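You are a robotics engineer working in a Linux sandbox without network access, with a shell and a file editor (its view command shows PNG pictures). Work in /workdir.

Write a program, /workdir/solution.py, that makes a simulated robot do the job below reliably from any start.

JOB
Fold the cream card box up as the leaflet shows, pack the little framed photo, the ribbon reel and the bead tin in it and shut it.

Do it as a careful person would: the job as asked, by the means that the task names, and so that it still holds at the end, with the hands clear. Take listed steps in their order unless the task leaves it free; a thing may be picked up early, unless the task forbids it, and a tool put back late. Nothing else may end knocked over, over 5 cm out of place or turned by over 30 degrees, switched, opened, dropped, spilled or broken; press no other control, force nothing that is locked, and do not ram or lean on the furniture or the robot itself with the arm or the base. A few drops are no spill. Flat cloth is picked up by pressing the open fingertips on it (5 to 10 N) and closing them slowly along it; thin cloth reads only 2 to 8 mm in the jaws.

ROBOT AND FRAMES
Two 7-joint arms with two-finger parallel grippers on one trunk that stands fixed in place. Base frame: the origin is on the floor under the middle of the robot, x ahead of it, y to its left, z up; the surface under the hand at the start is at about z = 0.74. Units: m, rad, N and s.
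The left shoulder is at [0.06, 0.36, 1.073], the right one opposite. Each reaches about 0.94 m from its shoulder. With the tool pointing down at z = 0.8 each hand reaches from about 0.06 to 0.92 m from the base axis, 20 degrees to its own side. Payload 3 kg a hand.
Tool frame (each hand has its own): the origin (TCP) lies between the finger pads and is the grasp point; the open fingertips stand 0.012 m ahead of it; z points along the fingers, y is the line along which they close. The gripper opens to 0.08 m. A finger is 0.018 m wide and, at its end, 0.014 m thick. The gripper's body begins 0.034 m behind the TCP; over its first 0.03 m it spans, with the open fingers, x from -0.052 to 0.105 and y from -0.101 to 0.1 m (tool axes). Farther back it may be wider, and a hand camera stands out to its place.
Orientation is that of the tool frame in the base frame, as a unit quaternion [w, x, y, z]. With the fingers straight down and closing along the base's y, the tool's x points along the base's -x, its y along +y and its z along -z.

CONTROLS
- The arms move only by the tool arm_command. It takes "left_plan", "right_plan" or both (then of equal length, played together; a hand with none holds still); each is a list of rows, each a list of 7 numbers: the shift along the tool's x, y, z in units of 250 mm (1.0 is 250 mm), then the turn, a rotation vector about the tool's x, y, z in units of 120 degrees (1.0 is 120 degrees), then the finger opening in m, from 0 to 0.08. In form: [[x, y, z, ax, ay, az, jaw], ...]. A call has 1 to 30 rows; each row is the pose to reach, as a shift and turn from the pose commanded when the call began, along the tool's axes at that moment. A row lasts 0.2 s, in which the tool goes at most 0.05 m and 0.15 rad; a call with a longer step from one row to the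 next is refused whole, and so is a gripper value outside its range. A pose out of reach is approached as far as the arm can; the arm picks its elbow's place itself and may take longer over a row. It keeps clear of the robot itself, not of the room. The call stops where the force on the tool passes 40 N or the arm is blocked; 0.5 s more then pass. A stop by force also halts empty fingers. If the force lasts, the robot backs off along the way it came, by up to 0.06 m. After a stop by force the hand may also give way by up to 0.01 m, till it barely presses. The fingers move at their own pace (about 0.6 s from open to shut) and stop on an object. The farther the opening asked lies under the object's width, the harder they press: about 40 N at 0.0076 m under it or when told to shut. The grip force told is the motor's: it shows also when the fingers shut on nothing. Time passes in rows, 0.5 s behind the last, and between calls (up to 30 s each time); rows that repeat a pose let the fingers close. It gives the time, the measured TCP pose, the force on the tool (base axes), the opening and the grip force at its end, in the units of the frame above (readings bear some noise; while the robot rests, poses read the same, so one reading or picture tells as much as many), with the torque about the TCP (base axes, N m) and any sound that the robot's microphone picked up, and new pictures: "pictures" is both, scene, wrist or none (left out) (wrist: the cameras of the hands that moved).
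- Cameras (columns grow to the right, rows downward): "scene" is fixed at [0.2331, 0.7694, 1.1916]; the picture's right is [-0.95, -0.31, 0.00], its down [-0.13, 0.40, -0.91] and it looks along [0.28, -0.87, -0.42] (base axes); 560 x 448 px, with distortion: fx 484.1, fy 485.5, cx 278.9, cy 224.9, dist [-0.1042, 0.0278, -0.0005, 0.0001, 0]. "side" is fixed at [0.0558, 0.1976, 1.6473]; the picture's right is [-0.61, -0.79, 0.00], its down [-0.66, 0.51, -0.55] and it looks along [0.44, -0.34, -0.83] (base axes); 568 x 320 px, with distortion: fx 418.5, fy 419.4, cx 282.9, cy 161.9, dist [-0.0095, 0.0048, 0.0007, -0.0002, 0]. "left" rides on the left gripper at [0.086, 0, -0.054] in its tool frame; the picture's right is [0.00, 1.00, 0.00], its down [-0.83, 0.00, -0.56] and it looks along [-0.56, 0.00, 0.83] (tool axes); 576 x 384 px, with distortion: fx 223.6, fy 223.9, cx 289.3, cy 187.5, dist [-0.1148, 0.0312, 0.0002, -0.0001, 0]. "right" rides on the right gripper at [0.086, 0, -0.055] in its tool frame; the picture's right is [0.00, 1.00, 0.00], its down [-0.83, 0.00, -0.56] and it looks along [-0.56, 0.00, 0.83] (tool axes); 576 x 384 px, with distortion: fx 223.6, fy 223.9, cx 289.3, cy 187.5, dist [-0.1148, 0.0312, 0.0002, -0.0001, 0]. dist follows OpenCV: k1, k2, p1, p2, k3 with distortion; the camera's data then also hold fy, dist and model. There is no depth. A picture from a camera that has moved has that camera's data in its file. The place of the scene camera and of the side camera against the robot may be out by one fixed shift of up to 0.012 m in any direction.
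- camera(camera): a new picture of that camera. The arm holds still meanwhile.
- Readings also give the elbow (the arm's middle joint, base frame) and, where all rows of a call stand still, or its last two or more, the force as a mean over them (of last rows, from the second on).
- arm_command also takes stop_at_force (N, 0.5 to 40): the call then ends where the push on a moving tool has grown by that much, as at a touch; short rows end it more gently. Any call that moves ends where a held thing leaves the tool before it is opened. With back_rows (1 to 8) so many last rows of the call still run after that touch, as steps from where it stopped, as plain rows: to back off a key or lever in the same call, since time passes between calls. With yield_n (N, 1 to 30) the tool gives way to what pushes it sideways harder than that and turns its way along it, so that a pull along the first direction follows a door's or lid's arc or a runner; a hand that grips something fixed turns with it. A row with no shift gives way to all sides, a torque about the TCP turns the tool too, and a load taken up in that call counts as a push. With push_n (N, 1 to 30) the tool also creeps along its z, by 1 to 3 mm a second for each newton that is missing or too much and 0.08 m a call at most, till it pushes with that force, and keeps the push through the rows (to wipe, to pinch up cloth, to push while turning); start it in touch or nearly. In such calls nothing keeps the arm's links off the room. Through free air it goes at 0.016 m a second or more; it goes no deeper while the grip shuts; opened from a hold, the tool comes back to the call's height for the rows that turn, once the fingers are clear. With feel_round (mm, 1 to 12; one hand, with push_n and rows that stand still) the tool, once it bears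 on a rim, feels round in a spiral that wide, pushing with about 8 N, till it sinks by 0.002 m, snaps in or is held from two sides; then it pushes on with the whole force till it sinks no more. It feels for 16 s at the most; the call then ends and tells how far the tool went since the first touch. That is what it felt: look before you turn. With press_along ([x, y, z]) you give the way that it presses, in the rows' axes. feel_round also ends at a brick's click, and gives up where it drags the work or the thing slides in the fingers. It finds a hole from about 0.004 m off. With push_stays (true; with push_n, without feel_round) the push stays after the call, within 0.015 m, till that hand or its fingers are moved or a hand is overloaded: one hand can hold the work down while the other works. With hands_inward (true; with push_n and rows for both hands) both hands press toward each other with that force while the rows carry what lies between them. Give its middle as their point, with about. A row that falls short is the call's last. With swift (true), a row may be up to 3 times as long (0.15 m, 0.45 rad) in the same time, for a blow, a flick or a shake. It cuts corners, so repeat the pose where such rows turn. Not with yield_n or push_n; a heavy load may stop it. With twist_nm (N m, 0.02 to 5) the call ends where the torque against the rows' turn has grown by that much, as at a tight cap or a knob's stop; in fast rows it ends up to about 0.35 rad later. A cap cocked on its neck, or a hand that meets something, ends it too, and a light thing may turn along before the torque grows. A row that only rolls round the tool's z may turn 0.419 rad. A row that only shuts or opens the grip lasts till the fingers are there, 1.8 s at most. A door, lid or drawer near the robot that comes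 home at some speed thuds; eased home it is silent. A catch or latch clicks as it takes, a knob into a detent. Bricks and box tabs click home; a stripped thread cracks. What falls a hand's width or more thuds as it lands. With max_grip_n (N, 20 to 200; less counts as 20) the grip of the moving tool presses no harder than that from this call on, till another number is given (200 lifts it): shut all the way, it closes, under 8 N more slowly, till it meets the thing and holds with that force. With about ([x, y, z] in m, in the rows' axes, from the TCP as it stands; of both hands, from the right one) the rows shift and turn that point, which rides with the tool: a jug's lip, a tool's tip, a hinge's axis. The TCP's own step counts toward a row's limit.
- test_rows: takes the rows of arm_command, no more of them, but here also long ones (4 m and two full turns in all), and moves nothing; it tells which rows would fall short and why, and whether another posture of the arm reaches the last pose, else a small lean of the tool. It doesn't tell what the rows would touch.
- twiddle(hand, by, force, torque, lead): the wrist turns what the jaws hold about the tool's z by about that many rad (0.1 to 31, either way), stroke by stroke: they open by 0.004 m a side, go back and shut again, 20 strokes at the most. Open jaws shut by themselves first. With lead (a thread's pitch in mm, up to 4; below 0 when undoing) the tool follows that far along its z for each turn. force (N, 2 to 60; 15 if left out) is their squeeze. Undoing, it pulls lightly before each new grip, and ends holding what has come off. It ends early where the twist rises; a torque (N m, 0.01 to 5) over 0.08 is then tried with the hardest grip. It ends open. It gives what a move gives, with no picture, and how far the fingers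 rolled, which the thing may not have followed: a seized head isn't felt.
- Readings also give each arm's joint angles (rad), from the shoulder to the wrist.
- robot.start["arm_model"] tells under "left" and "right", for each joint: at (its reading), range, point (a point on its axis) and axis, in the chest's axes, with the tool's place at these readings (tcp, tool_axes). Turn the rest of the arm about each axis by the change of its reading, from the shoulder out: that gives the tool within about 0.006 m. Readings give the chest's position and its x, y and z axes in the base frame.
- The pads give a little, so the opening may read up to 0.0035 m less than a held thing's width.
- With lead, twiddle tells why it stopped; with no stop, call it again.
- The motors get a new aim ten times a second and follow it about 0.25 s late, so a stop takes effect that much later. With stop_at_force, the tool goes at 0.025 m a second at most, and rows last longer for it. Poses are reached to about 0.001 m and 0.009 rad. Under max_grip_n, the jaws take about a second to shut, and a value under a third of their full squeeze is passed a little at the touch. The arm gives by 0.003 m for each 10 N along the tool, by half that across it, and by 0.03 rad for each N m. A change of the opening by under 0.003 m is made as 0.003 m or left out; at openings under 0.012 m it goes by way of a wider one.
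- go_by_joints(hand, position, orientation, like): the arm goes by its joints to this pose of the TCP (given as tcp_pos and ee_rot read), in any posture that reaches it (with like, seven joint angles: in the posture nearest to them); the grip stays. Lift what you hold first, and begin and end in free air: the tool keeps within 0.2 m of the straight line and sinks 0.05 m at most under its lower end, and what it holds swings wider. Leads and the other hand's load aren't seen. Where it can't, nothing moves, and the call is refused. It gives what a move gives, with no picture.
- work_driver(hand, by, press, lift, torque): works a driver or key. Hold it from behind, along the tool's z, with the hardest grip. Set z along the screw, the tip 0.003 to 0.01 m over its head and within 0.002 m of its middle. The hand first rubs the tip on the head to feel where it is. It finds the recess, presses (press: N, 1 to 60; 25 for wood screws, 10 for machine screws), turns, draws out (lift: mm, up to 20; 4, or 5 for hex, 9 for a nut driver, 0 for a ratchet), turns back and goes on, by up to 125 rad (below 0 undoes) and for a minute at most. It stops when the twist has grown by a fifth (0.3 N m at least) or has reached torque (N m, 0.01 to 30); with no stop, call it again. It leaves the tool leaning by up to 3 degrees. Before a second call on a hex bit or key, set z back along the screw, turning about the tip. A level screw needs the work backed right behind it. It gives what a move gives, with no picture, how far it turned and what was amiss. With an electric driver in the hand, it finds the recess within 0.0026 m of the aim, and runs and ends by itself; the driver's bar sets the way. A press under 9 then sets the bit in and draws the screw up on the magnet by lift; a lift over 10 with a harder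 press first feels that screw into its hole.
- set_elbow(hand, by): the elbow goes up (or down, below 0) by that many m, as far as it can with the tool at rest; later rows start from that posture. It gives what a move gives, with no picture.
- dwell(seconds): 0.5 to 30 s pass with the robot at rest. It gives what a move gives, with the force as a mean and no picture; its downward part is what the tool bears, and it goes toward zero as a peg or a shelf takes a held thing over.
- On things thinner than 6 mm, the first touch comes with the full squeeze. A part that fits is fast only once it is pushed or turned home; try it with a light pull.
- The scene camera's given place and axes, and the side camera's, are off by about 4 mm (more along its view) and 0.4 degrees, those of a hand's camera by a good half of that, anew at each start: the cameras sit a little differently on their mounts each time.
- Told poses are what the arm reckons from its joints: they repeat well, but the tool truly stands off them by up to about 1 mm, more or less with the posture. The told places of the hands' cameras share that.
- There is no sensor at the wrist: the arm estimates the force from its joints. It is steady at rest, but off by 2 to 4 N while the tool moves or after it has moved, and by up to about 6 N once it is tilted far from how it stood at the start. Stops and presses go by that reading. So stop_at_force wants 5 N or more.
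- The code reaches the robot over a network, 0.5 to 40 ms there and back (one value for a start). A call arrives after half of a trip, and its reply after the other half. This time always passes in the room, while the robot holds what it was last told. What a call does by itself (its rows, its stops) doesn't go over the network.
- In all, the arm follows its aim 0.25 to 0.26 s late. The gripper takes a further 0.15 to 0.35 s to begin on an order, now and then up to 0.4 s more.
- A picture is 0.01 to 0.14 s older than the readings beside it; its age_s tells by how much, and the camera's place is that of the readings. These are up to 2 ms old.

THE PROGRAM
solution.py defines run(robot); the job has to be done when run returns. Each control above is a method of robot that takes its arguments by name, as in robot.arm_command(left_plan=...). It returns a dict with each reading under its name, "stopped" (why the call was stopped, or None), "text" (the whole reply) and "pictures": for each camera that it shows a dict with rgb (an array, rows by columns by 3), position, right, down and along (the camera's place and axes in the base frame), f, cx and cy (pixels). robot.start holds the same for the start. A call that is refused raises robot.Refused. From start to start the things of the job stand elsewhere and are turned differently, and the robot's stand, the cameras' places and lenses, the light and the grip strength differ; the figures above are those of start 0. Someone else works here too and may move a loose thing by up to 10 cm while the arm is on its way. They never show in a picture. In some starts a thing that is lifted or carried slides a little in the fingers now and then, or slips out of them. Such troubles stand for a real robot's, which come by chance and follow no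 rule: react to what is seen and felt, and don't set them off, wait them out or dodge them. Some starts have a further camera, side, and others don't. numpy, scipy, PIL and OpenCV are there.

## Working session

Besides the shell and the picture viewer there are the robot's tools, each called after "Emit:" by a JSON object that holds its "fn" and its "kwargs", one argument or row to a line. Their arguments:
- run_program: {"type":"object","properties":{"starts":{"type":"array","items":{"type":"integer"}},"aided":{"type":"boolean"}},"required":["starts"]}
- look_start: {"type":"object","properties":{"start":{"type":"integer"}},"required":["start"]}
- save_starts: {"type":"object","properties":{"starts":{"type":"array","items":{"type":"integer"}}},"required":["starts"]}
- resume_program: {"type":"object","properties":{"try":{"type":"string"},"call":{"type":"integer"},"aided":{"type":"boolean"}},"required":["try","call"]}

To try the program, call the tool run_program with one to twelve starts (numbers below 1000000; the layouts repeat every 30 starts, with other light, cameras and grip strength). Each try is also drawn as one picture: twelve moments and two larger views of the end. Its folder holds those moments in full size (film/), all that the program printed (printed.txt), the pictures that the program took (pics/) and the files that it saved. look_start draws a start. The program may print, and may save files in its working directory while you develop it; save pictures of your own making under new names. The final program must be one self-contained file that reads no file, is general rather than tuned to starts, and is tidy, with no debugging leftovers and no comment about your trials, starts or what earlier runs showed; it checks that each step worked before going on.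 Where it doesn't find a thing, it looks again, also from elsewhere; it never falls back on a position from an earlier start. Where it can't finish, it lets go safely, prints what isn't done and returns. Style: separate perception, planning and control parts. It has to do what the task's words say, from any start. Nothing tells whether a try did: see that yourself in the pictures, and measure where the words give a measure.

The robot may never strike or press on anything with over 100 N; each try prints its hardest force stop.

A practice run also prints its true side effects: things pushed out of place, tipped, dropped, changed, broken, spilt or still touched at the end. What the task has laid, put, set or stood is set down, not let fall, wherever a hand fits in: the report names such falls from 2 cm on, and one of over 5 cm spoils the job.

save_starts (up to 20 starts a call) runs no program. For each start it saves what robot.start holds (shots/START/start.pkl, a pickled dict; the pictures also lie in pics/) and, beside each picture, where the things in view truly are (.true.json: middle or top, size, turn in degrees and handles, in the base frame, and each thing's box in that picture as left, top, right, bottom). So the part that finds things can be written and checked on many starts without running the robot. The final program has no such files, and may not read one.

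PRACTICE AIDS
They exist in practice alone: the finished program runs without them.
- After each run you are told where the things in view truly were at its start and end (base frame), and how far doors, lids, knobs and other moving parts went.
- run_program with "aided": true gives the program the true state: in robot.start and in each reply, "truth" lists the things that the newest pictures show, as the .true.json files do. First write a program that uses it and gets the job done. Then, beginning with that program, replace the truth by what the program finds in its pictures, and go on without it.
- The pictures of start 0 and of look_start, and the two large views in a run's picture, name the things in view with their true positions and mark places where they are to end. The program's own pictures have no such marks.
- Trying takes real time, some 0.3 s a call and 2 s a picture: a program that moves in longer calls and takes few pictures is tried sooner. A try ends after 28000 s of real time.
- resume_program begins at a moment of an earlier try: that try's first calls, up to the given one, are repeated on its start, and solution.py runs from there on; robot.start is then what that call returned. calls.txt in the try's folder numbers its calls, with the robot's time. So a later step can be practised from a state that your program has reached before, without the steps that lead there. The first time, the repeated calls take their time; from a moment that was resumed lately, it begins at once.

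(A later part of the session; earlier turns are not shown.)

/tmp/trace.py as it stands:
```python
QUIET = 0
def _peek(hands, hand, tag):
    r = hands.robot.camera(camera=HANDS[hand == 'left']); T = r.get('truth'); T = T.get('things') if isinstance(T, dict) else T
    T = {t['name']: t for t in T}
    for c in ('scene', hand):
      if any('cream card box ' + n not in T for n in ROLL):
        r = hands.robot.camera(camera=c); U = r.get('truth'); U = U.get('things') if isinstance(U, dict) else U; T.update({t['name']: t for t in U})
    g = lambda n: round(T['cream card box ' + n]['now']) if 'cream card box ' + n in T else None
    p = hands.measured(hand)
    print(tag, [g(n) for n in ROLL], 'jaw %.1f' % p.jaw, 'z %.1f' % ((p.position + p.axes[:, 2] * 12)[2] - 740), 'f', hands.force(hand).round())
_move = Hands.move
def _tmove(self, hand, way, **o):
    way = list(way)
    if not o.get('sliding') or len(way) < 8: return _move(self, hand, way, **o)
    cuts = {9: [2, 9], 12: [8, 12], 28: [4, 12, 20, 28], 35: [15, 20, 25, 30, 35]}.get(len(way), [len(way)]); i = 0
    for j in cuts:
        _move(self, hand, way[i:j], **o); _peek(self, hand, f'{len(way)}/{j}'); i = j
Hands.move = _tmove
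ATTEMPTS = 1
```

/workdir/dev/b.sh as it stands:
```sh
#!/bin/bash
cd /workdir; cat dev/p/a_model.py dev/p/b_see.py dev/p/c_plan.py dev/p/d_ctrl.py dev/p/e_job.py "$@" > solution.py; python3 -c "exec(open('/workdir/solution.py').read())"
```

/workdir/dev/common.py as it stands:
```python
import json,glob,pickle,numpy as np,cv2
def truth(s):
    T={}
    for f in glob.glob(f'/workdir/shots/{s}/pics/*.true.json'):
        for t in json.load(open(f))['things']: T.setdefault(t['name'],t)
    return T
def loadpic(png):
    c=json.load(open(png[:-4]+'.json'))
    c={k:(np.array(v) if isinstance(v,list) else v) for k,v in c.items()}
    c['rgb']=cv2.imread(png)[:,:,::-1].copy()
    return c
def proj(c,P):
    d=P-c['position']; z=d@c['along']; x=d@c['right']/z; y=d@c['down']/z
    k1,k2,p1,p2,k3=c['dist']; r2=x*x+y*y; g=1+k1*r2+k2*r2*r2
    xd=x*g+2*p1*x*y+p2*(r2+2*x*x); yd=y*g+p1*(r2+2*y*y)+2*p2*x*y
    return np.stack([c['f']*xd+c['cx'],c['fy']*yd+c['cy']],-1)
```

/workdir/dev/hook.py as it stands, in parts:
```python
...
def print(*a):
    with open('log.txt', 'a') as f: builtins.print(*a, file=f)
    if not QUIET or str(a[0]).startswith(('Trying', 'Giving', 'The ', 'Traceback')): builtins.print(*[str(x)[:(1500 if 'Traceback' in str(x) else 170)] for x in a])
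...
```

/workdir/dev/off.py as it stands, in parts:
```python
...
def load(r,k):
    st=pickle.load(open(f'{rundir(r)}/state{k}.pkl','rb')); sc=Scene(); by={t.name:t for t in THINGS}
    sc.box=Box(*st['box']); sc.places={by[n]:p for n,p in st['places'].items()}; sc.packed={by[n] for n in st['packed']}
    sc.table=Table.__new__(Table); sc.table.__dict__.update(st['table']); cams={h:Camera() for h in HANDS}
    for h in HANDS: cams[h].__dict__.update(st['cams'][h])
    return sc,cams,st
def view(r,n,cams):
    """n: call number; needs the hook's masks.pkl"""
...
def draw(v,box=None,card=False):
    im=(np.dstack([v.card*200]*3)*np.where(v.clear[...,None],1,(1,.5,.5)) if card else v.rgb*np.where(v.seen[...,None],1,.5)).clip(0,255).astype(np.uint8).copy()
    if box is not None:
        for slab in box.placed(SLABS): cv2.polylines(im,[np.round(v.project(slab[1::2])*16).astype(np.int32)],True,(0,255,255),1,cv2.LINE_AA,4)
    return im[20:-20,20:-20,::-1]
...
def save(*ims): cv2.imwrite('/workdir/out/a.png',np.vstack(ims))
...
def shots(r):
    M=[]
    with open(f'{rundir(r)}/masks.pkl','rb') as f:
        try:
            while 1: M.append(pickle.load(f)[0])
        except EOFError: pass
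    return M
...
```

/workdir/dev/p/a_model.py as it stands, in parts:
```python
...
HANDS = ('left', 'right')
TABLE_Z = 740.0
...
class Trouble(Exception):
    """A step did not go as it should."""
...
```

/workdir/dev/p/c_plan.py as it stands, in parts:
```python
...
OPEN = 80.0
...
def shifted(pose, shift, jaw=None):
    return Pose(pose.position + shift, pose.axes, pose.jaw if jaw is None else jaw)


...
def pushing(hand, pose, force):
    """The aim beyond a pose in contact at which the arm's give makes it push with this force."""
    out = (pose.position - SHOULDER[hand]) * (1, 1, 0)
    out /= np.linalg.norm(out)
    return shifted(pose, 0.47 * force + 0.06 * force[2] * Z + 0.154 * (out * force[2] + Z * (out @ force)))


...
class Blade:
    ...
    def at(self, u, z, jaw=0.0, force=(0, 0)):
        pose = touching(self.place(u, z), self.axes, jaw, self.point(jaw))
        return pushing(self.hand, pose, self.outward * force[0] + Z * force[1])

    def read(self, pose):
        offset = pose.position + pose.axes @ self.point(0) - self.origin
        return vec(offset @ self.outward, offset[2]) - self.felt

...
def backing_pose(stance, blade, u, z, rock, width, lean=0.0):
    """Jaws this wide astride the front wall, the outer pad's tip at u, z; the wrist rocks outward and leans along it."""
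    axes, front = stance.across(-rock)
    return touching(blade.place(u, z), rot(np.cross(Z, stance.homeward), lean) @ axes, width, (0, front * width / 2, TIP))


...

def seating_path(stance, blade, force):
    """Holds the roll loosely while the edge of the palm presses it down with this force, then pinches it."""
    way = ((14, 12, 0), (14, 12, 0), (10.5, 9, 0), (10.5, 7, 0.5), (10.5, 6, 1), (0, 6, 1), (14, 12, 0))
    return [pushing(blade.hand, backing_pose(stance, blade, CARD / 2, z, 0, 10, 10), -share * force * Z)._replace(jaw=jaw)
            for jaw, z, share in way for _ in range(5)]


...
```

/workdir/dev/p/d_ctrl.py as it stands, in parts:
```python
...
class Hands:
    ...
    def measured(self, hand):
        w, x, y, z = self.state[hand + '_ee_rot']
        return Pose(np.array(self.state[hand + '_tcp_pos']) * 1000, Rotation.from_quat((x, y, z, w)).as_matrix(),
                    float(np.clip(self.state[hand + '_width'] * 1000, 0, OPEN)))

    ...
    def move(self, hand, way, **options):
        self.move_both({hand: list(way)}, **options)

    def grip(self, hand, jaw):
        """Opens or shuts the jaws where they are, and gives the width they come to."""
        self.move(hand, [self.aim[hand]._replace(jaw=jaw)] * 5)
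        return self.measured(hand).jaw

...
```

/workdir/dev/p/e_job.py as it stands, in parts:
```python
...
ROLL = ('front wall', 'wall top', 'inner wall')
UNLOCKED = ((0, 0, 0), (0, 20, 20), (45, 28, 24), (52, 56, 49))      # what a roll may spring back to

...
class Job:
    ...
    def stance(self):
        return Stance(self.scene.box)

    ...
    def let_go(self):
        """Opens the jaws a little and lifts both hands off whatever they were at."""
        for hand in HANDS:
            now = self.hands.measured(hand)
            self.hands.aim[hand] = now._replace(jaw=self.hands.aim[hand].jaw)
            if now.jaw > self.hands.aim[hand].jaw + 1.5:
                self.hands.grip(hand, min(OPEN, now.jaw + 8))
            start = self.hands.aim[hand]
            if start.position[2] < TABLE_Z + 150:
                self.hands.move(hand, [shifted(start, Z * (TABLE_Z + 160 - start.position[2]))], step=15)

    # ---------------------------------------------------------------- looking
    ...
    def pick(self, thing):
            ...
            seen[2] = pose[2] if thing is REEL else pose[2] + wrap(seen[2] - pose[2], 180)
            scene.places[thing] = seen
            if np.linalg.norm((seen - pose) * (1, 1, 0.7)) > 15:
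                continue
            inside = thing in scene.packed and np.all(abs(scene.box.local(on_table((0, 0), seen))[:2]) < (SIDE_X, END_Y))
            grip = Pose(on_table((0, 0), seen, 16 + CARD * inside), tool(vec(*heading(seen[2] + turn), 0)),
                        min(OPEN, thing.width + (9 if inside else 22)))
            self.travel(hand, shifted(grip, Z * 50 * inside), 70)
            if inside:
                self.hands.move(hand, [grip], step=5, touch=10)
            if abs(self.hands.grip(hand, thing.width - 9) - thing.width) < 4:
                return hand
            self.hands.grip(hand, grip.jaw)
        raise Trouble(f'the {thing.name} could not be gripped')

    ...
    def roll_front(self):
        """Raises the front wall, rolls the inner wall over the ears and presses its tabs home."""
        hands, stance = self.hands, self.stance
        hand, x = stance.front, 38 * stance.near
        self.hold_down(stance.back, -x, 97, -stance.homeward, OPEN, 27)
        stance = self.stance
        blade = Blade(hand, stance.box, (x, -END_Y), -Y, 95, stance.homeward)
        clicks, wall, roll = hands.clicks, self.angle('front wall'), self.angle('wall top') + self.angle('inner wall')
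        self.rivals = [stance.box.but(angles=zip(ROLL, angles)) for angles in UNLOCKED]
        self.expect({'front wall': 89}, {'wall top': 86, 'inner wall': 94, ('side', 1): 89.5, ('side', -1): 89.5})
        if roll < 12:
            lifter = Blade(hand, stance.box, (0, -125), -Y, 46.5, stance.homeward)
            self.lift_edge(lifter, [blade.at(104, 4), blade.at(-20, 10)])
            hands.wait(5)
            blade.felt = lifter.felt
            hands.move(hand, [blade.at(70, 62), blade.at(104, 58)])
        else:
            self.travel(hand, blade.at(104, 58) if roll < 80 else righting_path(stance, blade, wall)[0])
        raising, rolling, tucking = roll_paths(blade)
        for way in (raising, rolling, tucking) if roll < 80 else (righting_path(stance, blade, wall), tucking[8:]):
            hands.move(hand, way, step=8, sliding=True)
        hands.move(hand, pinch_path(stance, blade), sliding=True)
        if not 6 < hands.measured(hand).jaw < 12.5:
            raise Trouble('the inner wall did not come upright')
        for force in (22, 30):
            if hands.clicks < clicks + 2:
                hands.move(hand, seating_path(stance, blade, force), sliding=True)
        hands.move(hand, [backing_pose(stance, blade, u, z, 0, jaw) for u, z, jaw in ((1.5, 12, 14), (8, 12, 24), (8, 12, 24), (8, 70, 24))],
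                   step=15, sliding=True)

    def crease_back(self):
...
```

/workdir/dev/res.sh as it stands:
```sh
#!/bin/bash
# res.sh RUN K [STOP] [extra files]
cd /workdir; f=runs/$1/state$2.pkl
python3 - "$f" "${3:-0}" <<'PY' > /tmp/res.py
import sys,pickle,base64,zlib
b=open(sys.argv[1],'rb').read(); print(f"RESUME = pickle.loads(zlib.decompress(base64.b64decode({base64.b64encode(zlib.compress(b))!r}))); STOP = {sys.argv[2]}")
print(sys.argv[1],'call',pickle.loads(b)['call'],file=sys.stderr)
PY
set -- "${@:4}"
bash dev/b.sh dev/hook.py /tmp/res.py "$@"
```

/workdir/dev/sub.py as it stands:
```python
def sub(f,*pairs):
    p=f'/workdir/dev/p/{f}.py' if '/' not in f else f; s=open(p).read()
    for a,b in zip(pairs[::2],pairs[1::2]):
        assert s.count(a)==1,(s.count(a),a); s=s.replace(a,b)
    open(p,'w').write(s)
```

Emit:
{"fn": "resume_program", "kwargs": {
  "try": "071_start39",
  "call": 209,
  "aided": true
}}

```text
start 39: the program ran to its end; ended at 499 s after 53 calls; force stops 0; side effects: none; picture: runs/075_start39/film.png
truly, at the start (base frame, m): cream card box middle [0.62, 0.025, 0.741], turned 179.0 degrees; little framed photo middle [0.667, 0.307, 0.748], turned -74.0 degrees; cream card box inside top [0.62, 0.023, 0.743], turned 179.0 degrees; ribbon reel middle [0.53, 0.287, 0.749], turned -102.0 degrees; bead tin middle [0.608, -0.348, 0.749], turned -75.0 degrees; cream card box inner wall middle [0.623, 0.175, 0.741], turned to 0.0 degrees (shut 90.0, open 0.0); cream card box right front ear middle [0.513, 0.129, 0.741], turned to -0.0 degrees (shut 90.0, open 0.0); cream card box wall top middle [0.622, 0.15, 0.741], turned to -0.0 degrees (shut 90.0, open 0.0); cream card box front wall middle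 [0.622, 0.124, 0.741], turned to -0.0 degrees (shut 90.0, open 0.0); cream card box lid middle [0.616, -0.169, 0.741], turned to 0.0 degrees (shut 90.0, open 0.0); cream card box left lid wing middle [0.715, -0.174, 0.741], turned to 0.0 degrees (shut 90.0, open 0.0); cream card box lid flap middle [0.614, -0.258, 0.741], turned to 0.0 degrees (shut 90.0, open 0.0); cream card box back wall middle [0.618, -0.075, 0.741], turned to -0.0 degrees (shut 90.0, open 0.0); cream card box left back ear middle [0.727, -0.076, 0.741], turned to 0.0 degrees (shut 90.0, open 0.0); cream card box right lid wing middle [0.516, -0.169, 0.741], turned to 0.0 degrees (shut 90.0, open 0.0); cream card box right side middle [0.511, 0.027, 0.741], turned to 0.0 degrees (shut 90.0, open 0.0)
truly, at the end (base frame, m): cream card box middle [0.476, 0.061, 0.742], turned -178.0 degrees; little framed photo middle [0.667, 0.307, 0.748], turned -74.0 degrees; cream card box inside top [0.476, 0.059, 0.743], turned -178.0 degrees; ribbon reel middle [0.532, 0.311, 0.749], turned -103.0 degrees; bead tin middle [0.612, -0.367, 0.749], turned -76.0 degrees; cream card box wall top middle [0.473, 0.134, 0.787], turned to 79.9 degrees (shut 90.0, open 0.0); cream card box front wall middle [0.473, 0.137, 0.764], turned to 89.5 degrees (shut 90.0, open 0.0); cream card box lid middle [0.484, -0.132, 0.741], turned to 0.0 degrees (shut 90.0, open 0.0); cream card box inner wall middle [0.473, 0.13, 0.766], turned to 99.1 degrees (shut 90.0, open 0.0); cream card box left front ear middle [0.532, 0.136, 0.765], turned to 89.6 degrees (shut 90.0, open 0.0); cream card box right front ear middle [0.415, 0.132, 0.765], turned to 89.6 degrees (shut 90.0, open 0.0); cream card box lid flap middle [0.487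, -0.222, 0.742], turned to 0.1 degrees (shut 90.0, open 0.0); cream card box right lid wing middle [0.385, -0.139, 0.742], turned to 0.5 degrees (shut 90.0, open 0.0); cream card box left lid wing middle [0.583, -0.131, 0.742], turned to 0.2 degrees (shut 90.0, open 0.0); cream card box back wall middle [0.48, -0.039, 0.741], turned to -0.0 degrees (shut 90.0, open 0.0); cream card box left back ear middle [0.54, -0.01, 0.764], turned to 90.7 degrees (shut 90.0, open 0.0)
truly, parts that move: cream card box inner wall turns from 90 (shut) to 0 (open) degrees: 0 at the start, 0 to 128.7 on the way, 99.1 at the end; cream card box right front ear turns from 90 (shut) to 0 (open) degrees: -0 at the start, -0 to 96.1 on the way, 89.6 at the end; cream card box wall top turns from 90 (shut) to 0 (open) degrees: -0 at the start, -0.2 to 81.6 on the way, 79.9 at the end; cream card box front wall turns from 90 (shut) to 0 (open) degrees: -0 at the start, -0.1 to 90.8 on the way, 89.5 at the end; cream card box lid turns from 90 (shut) to 0 (open) degrees: 0 at the start, 0 to 0.2 on the way, 0 at the end; cream card box left lid wing turns from 90 (shut) to 0 (open) degrees: 0 at the start, 0 to 0.2 on the way, 0.2 at the end; cream card box lid flap turns from 90 (shut) to 0 (open) degrees: 0 at the start, 0 to 0.1 on the way, 0.1 at the end; cream card box back wall turns from 90 (shut) to 0 (open) degrees: -0 at the start, -0.7 to -0 on the way, -0 at the end
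== 8 roll and lock the front wall (call 209)
9/2 [0, 7, 25] jaw 0.0 z 4.0 f [ 1.  0. -0.]
9/9 [17, 24, 64] jaw 0.0 z 52.2 f [-1.  4.  0.]
12/8 [85, 18, 53] jaw 59.7 z 68.5 f [1. 2. 2.]
12/12 [91, 25, 64] jaw 59.3 z 54.3 f [-0.  4.  3.]
28/4 [91, 27, 78] jaw 59.7 z 45.5 f [1. 1. 4.]
28/12 [88, 25, 100] jaw 40.7 z 32.3 f [1. 0. 3.]
28/20 [89, 24, 120] jaw 35.0 z 19.8 f [-0.  0.  4.]
28/28 [91, 27, 129] jaw 25.8 z 14.0 f [ 1. -3.  4.]
   ! 231 stopped in row 14 (left hand): the held thing left the tool; the commanded pose is now the measured one
   ! 232 stopped in row 5 (left hand): the held thing left the tool; the commanded pose is now the measured one
   ! 233 stopped in row 5 (left hand): the held thing left the tool; the commanded pose is now the measured one
45/45 [90, 60, 119] jaw 8.7 z 7.3 f [ 1. -1. -0.]
35/15 [91, 56, 121] jaw 10.3 z 9.7 f [-0.  2.  2.]
35/20 [90, 62, 118] jaw 9.1 z 7.4 f [ 2.  0. 19.]
   ! 237 heard: click, click
35/25 [90, 81, 99] jaw 9.9 z 5.5 f [ 4.  3. 35.]
35/30 [90, 82, 99] jaw 9.1 z 5.4 f [ 3.  2. 35.]
35/35 [89, 80, 99] jaw 14.1 z 12.0 f [ 1.  0. -0.]
[248 t=499 cpu=5] inspect (249, 0.94) box=[476.   60.9 182.3] err=[ 0.  -0.1  0.3] Rs=90 Ls=90 RFe=91/90 LFe=91/90 RBe=92 LBe=92/91 F=91/90 T=86/80 I=94/99 GAP 11
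```

```bash
cd /workdir; bash dev/res.sh 071_start49 8 9 /tmp/trace.py
```

```text
runs/071_start49/state8.pkl call 191
```

Emit:
{"fn": "resume_program", "kwargs": {
  "try": "071_start49",
  "call": 191,
  "aided": true
}}

```text
start 49: the program ran to its end; ended at 482 s after 61 calls; force stops 1, the hardest at 42 N; side effects: none; picture: runs/076_start49/film.png
truly, at the start (base frame, m): cream card box middle [0.62, -0.137, 0.741], turned -26.0 degrees; little framed photo middle [0.702, 0.27, 0.748], turned -70.0 degrees; cream card box inside top [0.62, -0.136, 0.743], turned -26.0 degrees; ribbon reel middle [0.604, 0.203, 0.749], turned -104.0 degrees; bead tin middle [0.617, -0.391, 0.749], turned -75.0 degrees; cream card box inner wall middle [0.554, -0.273, 0.741], turned to 0.0 degrees (shut 90.0, open 0.0); cream card box wall top middle [0.565, -0.25, 0.741], turned to -0.0 degrees (shut 90.0, open 0.0); cream card box front wall middle [0.577, -0.227, 0.741], turned to -0.0 degrees (shut 90.0, open 0.0); cream card box left lid wing middle [0.615, 0.082, 0.741], turned to 0.0 degrees (shut 90.0, open 0.0); cream card box right front ear middle [0.674, -0.276, 0.741], turned to -0.0 degrees (shut 90.0, open 0.0); cream card box left front ear middle [0.477, -0.182, 0.741], turned to -0.0 degrees (shut 90.0, open 0.0); cream card box lid flap middle [0.742, 0.118, 0.741], turned to 0.0 degrees (shut 90.0, open 0.0); cream card box left back ear middle [0.564, -0.001, 0.741], turned to 0.0 degrees (shut 90.0, open 0.0); cream card box lid middle [0.703, 0.037, 0.741], turned to 0.0 degrees (shut 90.0, open 0.0); cream card box right side middle [0.718, -0.185, 0.741], turned to 0.0 degrees (shut 90.0, open 0.0); cream card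 box left side middle [0.521, -0.09, 0.741], turned to 0.0 degrees (shut 90.0, open 0.0)
truly, at the end (base frame, m): cream card box middle [-0.011, -0.349, 0.049], turned 90.0 degrees; little framed photo middle [0.702, 0.27, 0.748], turned -70.0 degrees; ribbon reel middle [0.604, 0.33, 0.749], turned -104.0 degrees; bead tin middle [0.617, -0.391, 0.749], turned -75.0 degrees
truly, parts that move: cream card box inner wall turns from 90 (shut) to 0 (open) degrees: 0 at the start, 0 to 109.2 on the way, 108.3 at the end; cream card box wall top turns from 90 (shut) to 0 (open) degrees: -0 at the start, -0.3 to 96.3 on the way, 69.7 at the end; cream card box front wall turns from 90 (shut) to 0 (open) degrees: -0 at the start, -0.1 to 90.6 on the way, 89.8 at the end; cream card box left lid wing turns from 90 (shut) to 0 (open) degrees: 0 at the start, 0 to 0.2 on the way, 0.2 at the end; cream card box right front ear turns from 90 (shut) to 0 (open) degrees: -0 at the start, -27.9 to 152 on the way, 89.6 at the end; cream card box left front ear turns from 90 (shut) to 0 (open) degrees: -0 at the start, -27.9 to 157.2 on the way, 89.6 at the end; cream card box lid flap turns from 90 (shut) to 0 (open) degrees: 0 at the start, 0 to 0.1 on the way, 0.1 at the end; cream card box left back ear turns from 90 (shut) to 0 (open) degrees: 0 at the start, -27.9 to 155.2 on the way, 91.5 at the end
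== 8 roll and lock the front wall (call 191)
9/2 [0, 13, 16] jaw 0.0 z 4.7 f [-0. -0.  2.]
9/9 [16, 48, 39] jaw 0.0 z 52.3 f [-0. -6. -0.]
12/8 [87, 38, 29] jaw 60.0 z 69.2 f [-1. -4.  0.]
12/12 [91, 52, 36] jaw 59.8 z 53.4 f [ 1. -4.  2.]
28/4 [91, 62, 37] jaw 60.1 z 45.9 f [-0. -1.  5.]
28/12 [87, 81, 39] jaw 39.9 z 33.3 f [ 1. -1.  4.]
28/20 [87, 88, 52] jaw 33.5 z 20.8 f [0. 1. 4.]
28/28 [88, 96, 59] jaw 26.5 z 13.9 f [1. 3. 4.]
45/45 [90, 71, 109] jaw 9.1 z 9.0 f [ 1. -0.  3.]
35/15 [90, 70, 108] jaw 10.6 z 10.0 f [2. 1. 0.]
35/20 [90, 70, 108] jaw 10.8 z 6.6 f [ 2.  2. 14.]
35/25 [90, 70, 108] jaw 10.8 z 6.4 f [ 5.  2. 30.]
35/30 [90, 70, 108] jaw 10.4 z 6.4 f [ 4. -1. 30.]
35/35 [90, 70, 109] jaw 14.3 z 12.6 f [ 1. -0. -2.]
35/15 [90, 70, 109] jaw 10.6 z 9.5 f [ 1. -0. -1.]
35/20 [90, 70, 108] jaw 10.8 z 6.8 f [ 3. -0. 18.]
   ! 222 stopped in row 3 (right hand): the force on the tool passed its limit at 42 N (the readings are from after the stop); the commanded pose is now the measured one
   TROUBLE at 222 ['run:1561', 'carry_out:1545', 'roll_front:1418', 'move:1048', 'move_both:1044']
Trying to roll and lock the front wall: stopped in row 3 (right hand): the force on the tool passed its limit at 42 N (the readings are from after the stop); the commande
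   ! 229 heard: thud, thud
   follow failed 231 (28, 0.14)
   follow failed 236 (8, 0.09)
   TROUBLE at 236 ['<module>:74', 'run:1680', 'run:1561', 'carry_out:1549', 'inspect:1201']
Giving up: the box was not found. Not done: roll and lock the front wall, fold the back wall, fold the near wing, fold the far wing, fold the flap, set the tray down, pac
```

```bash
cd /workdir; grep -n -A32 "def roll_front" runs/071_start49/solution.py | tail -16 | cut -c1-190; grep -A8 "def pinch_path" runs/071_start49/solution.py; for s in 49:203,217 14:235,250 57:235,249 56:255,270 38:880,893; do echo "start ${s%%:*}: $(sed -n "${s##*:}p" runs/071_start${s%%:*}/calls.txt | awk '{printf "%s:%s:%s ", $1,$2,substr($4,1,1)}')"; done; grep -l click runs/0[0-6]*/printed.txt | tr '\n' ' '
```

```text
1402-            self.travel(hand, blade.at(104, 58) if roll < 80 else righting_path(stance, blade, wall)[0])
1403-        raising, rolling, tucking = roll_paths(blade)
1404-        for way in (raising, rolling, tucking) if roll < 80 else (righting_path(stance, blade, wall), tucking[8:]):
1405-            hands.move(hand, way, step=8, sliding=True)
1406-        self.lock_tabs(blade)
1407-        if hands.clicks == clicks:
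1408-            hands.move(hand, [backing_pose(stance, blade, 5, z, 0, 42) for z in (70, 70, 70, 9)], step=8)
1409-            self.lock_tabs(blade)
1410-
1411-    def lock_tabs(self, blade):
1412-        """Pinches the roll, with the fingers astride it, and presses it down till its tabs are in their slots."""
1413-        hands, hand, stance = self.hands, blade.hand, self.stance
1414-        hands.move(hand, pinch_path(stance, blade), sliding=True)
1415-        if not 6 < hands.measured(hand).jaw < 12.5:
1416-            raise Trouble('the inner wall did not come upright')
1417-        hands.grip(hand, 30)
def pinch_path(stance, blade):
    """Squeezes the inner wall upright with a rock of the wrist, so that its tabs come over their slots."""
    way = ((27, 9, 0), (27, 7, 0), (23, 7, 1), (19, 7, 3), (15, 7, 6), (12, 7, 9), (11, 7, 12), (10, 7, 6), (10, 7, 0))
    return [backing_pose(stance, blade, CARD / 2, z, rock, width)._replace(jaw=width * (width > 12))
            for width, z, rock in way for _ in range(5)]


def ear_pose(stance, side, end, angle, gap=0.0):
    """The narrow side of the fingertips on an ear that is folded by this angle."""
start 49: 203:395.8:a 204:398.5:a 205:404.0:d 206:405.1:a 207:409.9:a 208:413.9:a 209:420.7:a 210:427.3:a 211:431.3:a 212:433.6:a 213:436.4:a 214:438.5:a 215:439.6:a 216:441.0:a 217:444.0:g 
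start 14: 235:464.9:a 236:466.2:a 237:468.0:a 238:469.7:a 239:472.4:a 240:477.9:d 241:479.0:a 242:483.8:a 243:487.8:a 244:494.8:a 245:501.4:a 246:505.3:a 247:507.8:a 248:510.6:a 249:512.7:a 250:513.8:a 
start 57: 235:440.2:a 236:441.6:a 237:443.3:a 238:445.0:a 239:447.8:a 240:453.3:d 241:454.2:a 242:458.9:a 243:462.9:a 244:469.9:a 245:476.5:a 246:480.4:a 247:482.3:a 248:485.1:a 249:487.2:a 
start 56: 255:516.4:a 256:518.1:a 257:520.8:a 258:526.3:d 259:527.4:a 260:532.1:a 261:536.1:a 262:542.6:a 263:546.9:a 264:553.2:a 265:555.7:a 266:558.5:a 267:560.6:a 268:561.9:a 269:563.2:a 270:566.2:g 
start 38: 880:1250.3:a 881:1252.0:a 882:1253.8:a 883:1256.5:a 884:1262.0:d 885:1262.9:a 886:1267.7:a 887:1271.6:a 888:1278.0:a 889:1284.6:a 890:1288.5:a 891:1290.5:a 892:1293.2:a 893:1295.3:a 
runs/043_start5/printed.txt runs/066_start5/printed.txt runs/068_start0/printed.txt runs/068_start22/printed.txt runs/069_start7/printed.txt 
```

```bash
cd /workdir; sed -n 1417,1422p runs/071_start49/solution.py; grep -A12 "def roll_paths" runs/071_start49/solution.py | diff - <(grep -A12 "def roll_paths" solution.py); grep -B1 -A1 click runs/071_start49/log.txt | cut -c1-150; for r in 043_start5 066_start5 068_start0 068_start22 069_start7; do grep -B2 -A2 click runs/$r/printed.txt | cut -c1-130; done
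```

```text
        hands.grip(hand, 30)
        press = touching(blade.origin + 8.5 * stance.ey + 70 * Z, tool(stance.homeward), 0)
        hands.move(hand, [shifted(hands.aim[hand], Z * 65)] + [press] * 4 + [shifted(press, -16 * Z)], step=15, trim=True)
        hands.move(hand, [shifted(press, -z * Z) for z in (20, 22, 24, 26, 28, 30, 30, 30)])
        hands.move(hand, [press], step=10)

== 8 roll and lock the front wall (call 191)
   ! 214 heard: click, click
[223 t=450 cpu=44] inspect (284, 0.83) box=[556.3 -57.5 359.6] err=[-0.7 -0.5 -0.4] Rs=90 Ls=90 LFe=93/90 RBe=92/94 F=87/89 T=86/85 I=94/94 GAP 13
[3] z50: Rs=90 Ls=90 RFe=90 RBe=93 LBe=92 F=90 T=78 I=100 | box ([0.511, -0.012, 0.741], -177.0, 0) | [470  54 802] F [0 0 0] w 0.
[4] z48: Rs=90 Ls=90 RFe=90 RBe=93 LBe=92 F=89 T=80 I=98 | [470  54 801] F [1 1 2] w 0.0
   ! 5 heard: click, click
[5] z46: Rs=90 Ls=90 RFe=90 RBe=93 LBe=92 F=90 T=81 I=98 | [469  53 800] F [-1  1  6] w 0.0
[6] z44: Rs=90 Ls=90 RFe=90 RBe=93 LBe=92 F=90 T=81 I=98 | [469  53 800] F [ 1  1 10] w 0.0
== 8 roll and lock the front wall (call 174)
[181 t=360 cpu=42]   confirm (79, 1.0) box=[503.3 -15.  183.6] err=[-0.7 -1.   0.6] Rs=88/87 Ls=88/87 RFe=96/92 LFe=96/93 RBe=92/9
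   ! 194 heard: click, click
[206 t=424 cpu=46] inspect (241, 0.9) box=[502.5 -14.1 183.5] err=[-0.5 -1.1  0.5] Rs=90 Ls=90 RFe=96/90 LFe=96/90 RBe=92 LBe=92/9
== 9 fold the back wall (call 204)
[211 t=415 cpu=61] inspect (212, 0.95) box=[481.3 -59.3   0.2] err=[ 0.3 -0.3  0.2] Rs=87 Ls=87
== 8 roll and lock the front wall (call 209)
   ! 229 heard: click, click
[241 t=492 cpu=67] inspect (209, 0.86) box=[479.9 -58.3   0.2] err=[-0.1  0.7  0.2] F=95/89 T=84/85 I=96/94 GAP 14
== 9 fold the back wall (call 239)
[205 t=402 cpu=52] inspect (220, 0.92) box=[558.7  20.7 180.5] err=[ 0.7  0.7 -0.5] Rs=88 Ls=88
== 8 roll and lock the front wall (call 203)
   ! 223 heard: click, click
[235 t=477 cpu=58] inspect (210, 0.88) box=[558.   20.5 180.4] err=[ 1.  -0.5 -0.6] Rs=91 LFe=92/90 F=92/89 T=84/86 I=96/93 GAP 14
== 9 fold the back wall (call 233)
== 8 roll and lock the front wall (call 269)
   ! 287 heard: click, click
[299 t=600 cpu=8] inspect (235, 0.71) box=[504.9  98.7 180.7] err=[-1.1  0.7 -0.3] Rs=88 Ls=88 RFe=93/90 LFe=92/90 RBe=92 LBe=92/9
== 9 fold the back wall (call 297)
```

```bash
cd /workdir; cat > /tmp/e.py <<'EOF'
exec(open('/workdir/dev/sub.py').read())
s=open('/workdir/dev/p/c_plan.py').read(); a=s.index('def seating_path'); b=s.index('def ear_pose'); open('/workdir/dev/p/c_plan.py','w').write(s[:a]+s[b:])
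sub('e_job','''        for force in (22, 30):
            if hands.clicks < clicks + 2:
                hands.move(hand, seating_path(stance, blade, force), sliding=True)
        hands.move(hand, [backing_pose(stance, blade, u, z, 0, jaw) for u, z, jaw in ((1.5, 12, 14), (8, 12, 24), (8, 12, 24), (8, 70, 24))],
                   step=15, sliding=True)
''','''        hands.grip(hand, 14)
        if hands.clicks < clicks + 2:
            self.seat_tabs(blade, clicks + 2)
        hands.move(hand, [backing_pose(stance, blade, u, z, 0, jaw) for u, z, jaw in ((3.5, 12, 14), *[(8, 12, 24)] * 3, (8, 70, 24))],
                   step=15, sliding=True)

    def seat_tabs(self, blade, clicks):
        """The palm's edge presses the roll down, harder each time, and a pinch sweeps the tabs over their slots."""
        hands, hand = self.hands, blade.hand
        astride = backing_pose(self.stance, blade, 3.5, 12, 0, 14, lean=10)
        hands.move(hand, [astride], step=3, turn=4)
        idle = hands.force(hand)[2]
        hands.move(hand, [shifted(astride, -7 * Z)], step=2)
        for force in (10, 20, 28, 33, 35):
            pressed = pushing(hand, hands.aim[hand], 0.7 * (hands.force(hand)[2] - idle - force) * Z)
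            hands.move(hand, [pressed] * 2, step=2)
            if hands.clicks < clicks:
                hands.move(hand, [pressed._replace(jaw=0)] * 5 + [pressed] * 5, sliding=True)
            if hands.clicks >= clicks:
                break
        hands.move(hand, [astride], step=5, sliding=True)
''',
'UNLOCKED = ((0, 0, 0), (0, 20, 20), (45, 28, 24), (52, 56, 49)) ','UNLOCKED = ((0, 0, 0), (0, 20, 20), (45, 28, 24), (52, 56, 49), (51, 34, 75)) ',
'''        """Opens the jaws a little and lifts both hands off whatever they were at."""
        for hand in HANDS:
            now = self.hands.measured(hand)
            self.hands.aim[hand] = now._replace(jaw=self.hands.aim[hand].jaw)
            if now.jaw > self.hands.aim[hand].jaw + 1.5:
                self.hands.grip(hand, min(OPEN, now.jaw + 8))
            start = self.hands.aim[hand]
            if start.position[2] < TABLE_Z + 150:
                self.hands.move(hand, [shifted(start, Z * (TABLE_Z + 160 - start.position[2]))], step=15)
''','''        """Frees both hands from whatever they were at; one that holds the box down goes last."""
        for hand in sorted(HANDS, key=lambda h: self.hands.force(h)[2]):
            try:
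                self.free(hand)
            except Trouble as trouble:
                print(f'Freeing the {hand} hand: {trouble}.')

    def free(self, hand):
        """Sets down what the hand carries, opens it a little and lifts it."""
        hands = self.hands
        now = hands.measured(hand)
        hands.aim[hand] = now._replace(jaw=hands.aim[hand].jaw)
        height = now.position[2] - TABLE_Z
        if 35 < now.jaw < 60 and now.jaw > hands.aim[hand].jaw + 4:
            hands.feel(hand, shifted(hands.aim[hand], Z * (16 - height)), 6)
        if 2 < now.jaw < 60 and height < 200:
            hands.grip(hand, now.jaw + 14)
        start = hands.aim[hand]
        if start.position[2] < TABLE_Z + 150:
            outward = self.stance.outward(hand) if self.scene.box else 0 * X
            hands.move(hand, [shifted(start, Z * 65), shifted(start, Z * (TABLE_Z + 215 - start.position[2]) + 40 * outward)], step=15)
''',
'''            if inside:
                self.hands.move(hand, [grip], step=5, touch=10)
''','''            if inside and self.hands.feel(hand, grip, 10):
                raise Trouble(f'the fingers do not get down beside the {thing.name}')
''')
sub('d_ctrl','''    def grip(self, hand, jaw):''','''    def feel(self, hand, goal, force):
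        """Goes slowly to a goal, but stops at a touch of this force; tells whether there was one."""
        try:
            self.move(hand, [goal], step=5, touch=force)
        except Trouble:
            return True
        return False

    def grip(self, hand, jaw):''',
'''self.move(hand, [self.aim[hand]._replace(jaw=jaw)] * 5)''','''self.move(hand, [self.aim[hand]._replace(jaw=jaw)] * 5, sliding=True)''')
sub('/tmp/trace.py','''    if not o.get('sliding') or len(way) < 8: return''','''    if len(way) == 2 and o.get('step') == 2: _move(self, hand, way, **o); return _peek(self, hand, 'load')
    if not o.get('sliding') or len(way) < 10: return''','''{9: [2, 9], 12: [8, 12], 28: [4, 12, 20, 28], 35: [15, 20, 25, 30, 35]}''','{}')
EOF
python3 /tmp/e.py; bash dev/res.sh 071_start49 8 9 /tmp/trace.py
```

```text
runs/071_start49/state8.pkl call 191
```

Emit:
{"fn": "resume_program", "kwargs": {
  "try": "071_start49",
  "call": 191,
  "aided": true
}}

```text
start 49: the program ran to its end; ended at 452 s after 36 calls; force stops 0; side effects: none; picture: runs/077_start49/film.png
truly, at the start (base frame, m): cream card box middle [0.62, -0.137, 0.741], turned -26.0 degrees; little framed photo middle [0.702, 0.27, 0.748], turned -70.0 degrees; cream card box inside top [0.62, -0.136, 0.743], turned -26.0 degrees; ribbon reel middle [0.604, 0.203, 0.749], turned -104.0 degrees; bead tin middle [0.617, -0.391, 0.749], turned -75.0 degrees; cream card box inner wall middle [0.554, -0.273, 0.741], turned to 0.0 degrees (shut 90.0, open 0.0); cream card box wall top middle [0.565, -0.25, 0.741], turned to -0.0 degrees (shut 90.0, open 0.0); cream card box front wall middle [0.577, -0.227, 0.741], turned to -0.0 degrees (shut 90.0, open 0.0); cream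 card box left lid wing middle [0.615, 0.082, 0.741], turned to 0.0 degrees (shut 90.0, open 0.0); cream card box right front ear middle [0.674, -0.276, 0.741], turned to -0.0 degrees (shut 90.0, open 0.0); cream card box left front ear middle [0.477, -0.182, 0.741], turned to -0.0 degrees (shut 90.0, open 0.0); cream card box lid flap middle [0.742, 0.118, 0.741], turned to 0.0 degrees (shut 90.0, open 0.0); cream card box left back ear middle [0.564, -0.001, 0.741], turned to 0.0 degrees (shut 90.0, open 0.0); cream card box lid middle [0.703, 0.037, 0.741], turned to 0.0 degrees (shut 90.0, open 0.0); cream card box right side middle [0.718, -0.185, 0.741], turned to 0.0 degrees (shut 90.0, open 0.0); cream card box left side middle [0.521, -0.09, 0.741], turned to 0.0 degrees (shut 90.0, open 0.0)
truly, at the end (base frame, m): cream card box middle [0.557, -0.058, 0.741], turned 0.0 degrees; little framed photo middle [0.702, 0.27, 0.748], turned -70.0 degrees; cream card box inside top [0.557, -0.056, 0.743], turned 0.0 degrees; ribbon reel middle [0.604, 0.33, 0.749], turned -104.0 degrees; bead tin middle [0.617, -0.391, 0.749], turned -75.0 degrees; cream card box wall top middle [0.557, -0.131, 0.787], turned to 80.7 degrees (shut 90.0, open 0.0); cream card box lid middle [0.557, 0.136, 0.742], turned to -0.0 degrees (shut 90.0, open 0.0); cream card box front wall middle [0.557, -0.134, 0.764], turned to 89.4 degrees (shut 90.0, open 0.0); cream card box inner wall middle [0.557, -0.127, 0.765], turned to 98.2 degrees (shut 90.0, open 0.0); cream card box right front ear middle [0.615, -0.131, 0.765], turned to 89.6 degrees (shut 90.0, open 0.0); cream card box left front ear middle [0.498, -0.131, 0.765], turned to 89.6 degrees (shut 90.0, open 0.0); cream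 card box lid flap middle [0.557, 0.225, 0.742], turned to 0.1 degrees (shut 90.0, open 0.0); cream card box right lid wing middle [0.656, 0.139, 0.742], turned to 0.2 degrees (shut 90.0, open 0.0); cream card box left lid wing middle [0.458, 0.139, 0.742], turned to 0.2 degrees (shut 90.0, open 0.0); cream card box back wall middle [0.557, 0.042, 0.742], turned to 0.0 degrees (shut 90.0, open 0.0); cream card box right back ear middle [0.619, 0.014, 0.764], turned to 94.4 degrees (shut 90.0, open 0.0)
truly, parts that move: cream card box inner wall turns from 90 (shut) to 0 (open) degrees: 0 at the start, 0 to 108.9 on the way, 98.2 at the end; cream card box wall top turns from 90 (shut) to 0 (open) degrees: -0 at the start, -0.2 to 97.6 on the way, 80.7 at the end; cream card box front wall turns from 90 (shut) to 0 (open) degrees: -0 at the start, -0.1 to 90.7 on the way, 89.4 at the end; cream card box left lid wing turns from 90 (shut) to 0 (open) degrees: 0 at the start, 0 to 0.2 on the way, 0.2 at the end; cream card box right front ear turns from 90 (shut) to 0 (open) degrees: -0 at the start, -0 to 91.3 on the way, 89.6 at the end; cream card box left front ear turns from 90 (shut) to 0 (open) degrees: -0 at the start, -0 to 92.8 on the way, 89.6 at the end; cream card box lid flap turns from 90 (shut) to 0 (open) degrees: 0 at the start, 0 to 0.1 on the way, 0.1 at the end; cream card box left back ear turns from 90 (shut) to 0 (open) degrees: 0 at the start, 0 to 91.6 on the way, 91.5 at the end
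== 8 roll and lock the front wall (call 191)
12/12 [91, 52, 36] jaw 59.7 z 53.4 f [-0. -4.  4.]
28/28 [88, 98, 57] jaw 26.0 z 14.5 f [1. 4. 4.]
45/45 [90, 71, 109] jaw 9.1 z 8.9 f [-1.  0.  4.]
   ! 213 heard: click, click
load [90, 81, 98] jaw 14.1 z 5.6 f [ 0. -1.  8.]
[223 t=452 cpu=10] inspect (285, 0.83) box=[556.7 -58.1 359.7] err=[-0.3 -0.1 -0.3] Rs=90 Ls=90 RFe=88/90 LFe=93/90 RBe=92/94 LBe=92 F=88/89 T=86/81 I=94/98
```

```bash
cd /workdir; cat > /tmp/e.py <<'EOF'
exec(open('/workdir/dev/sub.py').read())
sub('e_job','''        if hands.clicks < clicks + 2:
            self.seat_tabs(blade, clicks + 2)
''','''        self.seat_tabs(blade, clicks + 2)
''','0, 14, lean=10)','0, 14, lean=12)','(10, 20, 28, 33, 35)','(10, 22, 29, 33, 35)','''            if hands.clicks >= clicks:
''','''            if hands.clicks >= clicks and force > 25:
''')
EOF
python3 /tmp/e.py; bash dev/res.sh 071_start41 8 9 /tmp/trace.py; python3 - <<'EOF'
exec(open('/workdir/dev/off.py').read())
print(open('/workdir/runs/071_start25/log.txt').read()[:1800])
print(open('/workdir/runs/071_start38/log.txt').read()[:2200])
EOF
```

```text
[51 t=94 cpu=35] survey (156, 0.87) box=[711.2  17.2 192.3] err=[-0.8 -1.8 -0.7]
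   edge 480.0 things {'photo': array([791.6, 292.1,  74.2]), ' reel': array([660.9, 239.2,   2.9]), 'd tin': array([ 691.1, -348.7,    3.6])} cam [array([-0.1,  0.1,  0.4, -0.4,  1. , -3.3, -0. ]), array([-0.5, -0.1,  0.4,  0.8, -3.8, -1.5, -0.5])]
== 1 fold the near side (call 49)
[69 t=123 cpu=38] inspect (239, 0.81) box=[711.6  17.1 192.3] err=[-0.4 -1.9 -0.7] reel->[658 300 749]e4
[92 t=175 cpu=43] inspect (220, 0.75) box=[711.2  18.2 192.9] err=[-0.8 -1.8 -0.1] Rs=54 RFe=-12/0 RBe=-12/0 GAP 12
[110 t=217 cpu=49] inspect (226, 0.75) box=[709.7  19.  193. ] err=[-0.3 -2.   0. ] GAP 13
[128 t=259 cpu=53] inspect (200, 0.68) box=[707.5  19.6 193.1] err=[-0.5 -1.4  0.1] GAP 13
   TROUBLE at 128 ['<module>:74', 'run:1681', 'run:1562', 'carry_out:1553']
Giving up: could not fold the near side. Not done: fold the near side, fold the far side, fold the near back ear, fold the far back ear, fold the near front ear, fold the far front ear, true the sides, roll and lock the front wall, fold the back wall, fold the near wing, fold the far wing, fold the flap, set the tray down, pack the little framed photo, pack the ribbon reel, pack the bead tin, shut the lid.

[16 t=28 cpu=12] survey (162, 0.9) box=[542.9 102.4 168.7] err=[-0.1  1.4  0.7]
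   edge 332.0 things {'photo': array([590.2, 353.6,  93.6]), ' reel': array([445.2, 343.4,   0.3]), 'd tin': array([ 540.2, -284.4,   -6.1])} cam [array([-0.2,  0.2, -0.3,  0.6, -0.7,  0.5, -0.2]), array([-0.4,  0.3, -0. , -0.8, -2.9,  0.9,  0.1])]
== 1 fold the near side (call 14)
[34 t=56 cpu=14] inspect (289, 0.86) box=[543.4 101.8 168.6] err=[0.4 0.8 0.6] tin->[ 580 -288  749]e0
[57 t=105 cpu=17] inspect (336, 0.93) box=[543.1 100.8 168.2] err=[-0.9  0.8  0.2] Rs=87 RFe=-12/-13 RBe=-12/-13 GAP 11
== 2 fold the far side (call 55)
[74 t=134 cpu=19] inspect (303, 0.92) box=[451.   20.5 180.5] err=[-1.   0.5  0.5]
[96 t=161 cpu=21] inspect (303, 0.94) box=[450.9  20.4 180.5] err=[-1.1  0.4  0.5]
[118 t=189 cpu=23] inspect (276, 0.89) box=[451.   20.5 180.5] err=[-1.   0.5  0.5]
[140 t=216 cpu=24] inspect (296, 0.96) box=[451.1  20.4 180.5] err=[-0.9  0.4  0.5] tin->[ 580 -295  749]e25
[162 t=244 cpu=26] inspect (278, 0.89) box=[451.2  20.5 180.5] err=[-0.8  0.5  0.5]
[184 t=272 cpu=28] inspect (291, 0.93) box=[450.8  20.3 180.6] err=[-1.2  0.3  0.6]
[207 t=321 cpu=30] inspect (304, 0.92) box=[447.8  20.5 181.5] err=[-0.2  0.5  0.5] Ls=87 LFe=-12/-13 LBe=-12/-13 GAP 12
== 3 fold the near back ear (call 205)
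[229 t=349 cpu=32] inspect (314, 0.93) box=[447.9  20.8 181.5] err=[-0.1  0.8  0.5]
   ! 241 stopped in row 4 (right hand): the held thing left the tool; the commanded pose is now the measured one
   TROUBLE at 241 ['set_aside:1264', 'put:1254', 'travel:1144', 'move:1041', 'move_both:1037']
Trying to fold the near back ear: stopped in row 4 (right hand): the held thing left the tool; the commanded pose is now the measured one.
[248 t=374 cpu=34] inspect (301, 0.91) box=[447.9  20.8 181.5] err=[-0.1  0.8  0.5] tin->[ 584 -294  749]e22
[270 t=402 cpu=36] inspect (315, 0.94) box=[447.9  20.8 181.5] err=[-0.1  0.8  0.5] tin->[ 588 -295  749]e24
[292 t=429 cpu=38] inspect (305, 0.92) box=[447.7  20.4 181.5] err=[-0.3  0.4  0.5]
[314 t=457 cpu=40] inspect (316, 0.94) box=[447.8  20.8 181.5] err=[-0.2  0.8  0.5]
[336 t=485 cpu=42] inspect (312, 0.93) box=[448.   20.8 181.5] err=[-0.   0.8runs/071_start41/state8.pkl call 226
```

Emit:
{"fn": "resume_program", "kwargs": {
  "try": "071_start41",
  "call": 226,
  "aided": true
}}

```text
start 41: the program ran to its end; ended at 543 s after 50 calls; force stops 1, the hardest at 40 N; side effects: gb box lid is still touched; gb box flap is still touched; gb box right dust is still touched; gb box left dust is still touched; picture: runs/078_start41/film.png
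truly, at the start (base frame, m): cream card box middle [0.474, 0.035, 0.741], turned -170.0 degrees; little framed photo middle [0.576, 0.297, 0.748], turned -83.0 degrees; cream card box inside top [0.474, 0.033, 0.743], turned -170.0 degrees; ribbon reel middle [0.399, 0.306, 0.749], turned -79.0 degrees; bead tin middle [0.478, -0.336, 0.749], turned -67.0 degrees; cream card box left lid wing middle [0.605, -0.141, 0.741], turned to 0.0 degrees (shut 90.0, open 0.0); cream card box left back ear middle [0.598, -0.044, 0.741], turned to 0.0 degrees (shut 90.0, open 0.0); cream card box lid middle [0.507, -0.155, 0.741], turned to 0.0 degrees (shut 90.0, open 0.0); cream card box back wall middle [0.491, -0.063, 0.741], turned to -0.0 degrees (shut 90.0, open 0.0); gift box leaflet middle [0.803, -0.064, 0.873], turned -77.0 degrees; cream card box lid flap middle [0.522, -0.244, 0.741], turned to 0.0 degrees (shut 90.0, open 0.0); cream card box left side middle [0.582, 0.054, 0.741], turned to 0.0 degrees (shut 90.0, open 0.0); cream card box right lid wing middle [0.41, -0.175, 0.741], turned to 0.0 degrees (shut 90.0, open 0.0); cream card box right back ear middle [0.383, -0.081, 0.741], turned to 0.0 degrees (shut 90.0, open 0.0); cream card box inner wall middle [0.448, 0.183, 0.741], turned to 0.0 degrees (shut 90.0, open 0.0); cream card box wall top middle [0.453, 0.158, 0.741], turned to -0.0 degrees (shut 90.0, open 0.0)
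truly, at the end (base frame, m): cream card box middle [0.371, 0.127, 0.742], turned 88.0 degrees; little framed photo middle [0.576, 0.297, 0.748], turned -83.0 degrees; cream card box inside top [0.369, 0.127, 0.743], turned 88.0 degrees; ribbon reel middle [0.399, 0.306, 0.749], turned -79.0 degrees; bead tin middle [0.548, -0.353, 0.749], turned -67.0 degrees; cream card box inner wall middle [0.453, 0.124, 0.79], turned to 73.4 degrees (shut 90.0, open 0.0); cream card box wall top middle [0.475, 0.123, 0.78], turned to 39.3 degrees (shut 90.0, open 0.0); cream card box right front ear middle [0.447, 0.183, 0.766], turned to 88.6 degrees (shut 90.0, open 0.0); cream card box left front ear middle [0.442, 0.065, 0.765], turned to 88.3 degrees (shut 90.0, open 0.0); cream card box front wall middle [0.461, 0.123, 0.759], turned to 51.7 degrees (shut 90.0, open 0.0); cream card box right side middle [0.374, 0.215, 0.764], turned to 86.9 degrees (shut 90.0, open 0.0); cream card box left side middle [0.367, 0.04, 0.764], turned to 87.0 degrees (shut 90.0, open 0.0); cream card box right back ear middle [0.301, 0.192, 0.765], turned to 92.4 degrees (shut 90.0, open 0.0); cream card box left back ear middle [0.295, 0.068, 0.765], turned to 90.8 degrees (shut 90.0, open 0.0); cream card box back wall middle [0.271, 0.131, 0.742], turned to -0.0 degrees (shut 90.0, open 0.0); cardboard base middle [0.47, -0.492, 0.745], turned 107.0 degrees
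truly, parts that move: cream card box left lid wing turns from 90 (shut) to 0 (open) degrees: 0 at the start, 0 to 0.2 on the way, 0.2 at the end; cream card box left back ear turns from 90 (shut) to 0 (open) degrees: 0 at the start, -27.9 to 155.5 on the way, 90.8 at the end; cream card box lid turns from 90 (shut) to 0 (open) degrees: 0 at the start, -0.1 to 0.4 on the way, 0 at the end; cream card box back wall turns from 90 (shut) to 0 (open) degrees: -0 at the start, -0.7 to 1 on the way, -0 at the end; cream card box lid flap turns from 90 (shut) to 0 (open) degrees: 0 at the start, 0 to 0.1 on the way, 0.1 at the end; cream card box left side turns from 90 (shut) to 0 (open) degrees: 0 at the start, 0 to 146.5 on the way, 87 at the end; cream card box right lid wing turns from 90 (shut) to 0 (open) degrees: 0 at the start, 0 to 0.2 on the way, 0.2 at the end; cream card box right back ear turns from 90 (shut) to 0 (open) degrees: 0 at the start, -27.9 to 157.2 on the way, 92.4 at the end
== 8 roll and lock the front wall (call 226)
12/12 [91, 28, 62] jaw 59.2 z 53.7 f [0. 4. 4.]
28/28 [90, 28, 127] jaw 26.2 z 13.2 f [ 1. -3.  2.]
   ! 243 stopped in row 15 (left hand): the held thing left the tool; the commanded pose is now the measured one
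45/45 [90, 60, 120] jaw 9.0 z 6.4 f [ 1.  2. -0.]
load [90, 53, 119] jaw 14.7 z 9.1 f [-1.  3. 12.]
10/10 [91, 59, 116] jaw 13.8 z 8.3 f [ 1.  3. 10.]
load [91, 68, 106] jaw 13.8 z 7.3 f [ 2.  2. 20.]
10/10 [91, 68, 110] jaw 13.8 z 7.0 f [ 0.  3. 20.]
load [91, 68, 110] jaw 13.8 z 6.8 f [ 2.  4. 29.]
   ! 254 stopped in row 1 (left hand): the force on the tool passed its limit at 40 N (the readings are from after the stop); the commanded pose is now the measured one
   TROUBLE at 254 ['carry_out:1573', 'roll_front:1430', 'seat_tabs:1445', 'move:1041', 'move_both:1037']
Trying to roll and lock the front wall: stopped in row 1 (left hand): the force on the tool passed its limit at 40 N (the readings are from after the stop); the commanded
   ! 261 heard: thud
   follow failed 263 (101, 0.39)
   follow failed 268 (90, 0.32)
   TROUBLE at 268 ['<module>:74', 'run:1708', 'run:1589', 'carry_out:1577', 'inspect:1214']
Giving up: the box was not found. Not done: roll and lock the front wall, fold the back wall, fold the near wing, fold the far wing, fold the flap, set the tray down, pac
```

```bash
cd /workdir; python3 - <<'EOF'
exec(open('/workdir/dev/off.py').read())
r='071_start38'; print(shots(r)[:30])
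sc,cams,st=load(r,3)
ns=[n for n in shots(r) if 76<n<120 and n not in (95,96,117,118)]
ims=[draw(view(r,n,cams)) for n in (ns[0],96)]
print(ns)
save(np.hstack(ims))
EOF
```

```text
[4, 5, 9, 10, 15, 16, 21, 33, 34, 39, 56, 57, 73, 74, 79, 83, 95, 96, 101, 105, 117, 118, 123, 127, 139, 140, 145, 149, 161, 162]
[79, 83, 101, 105]
```

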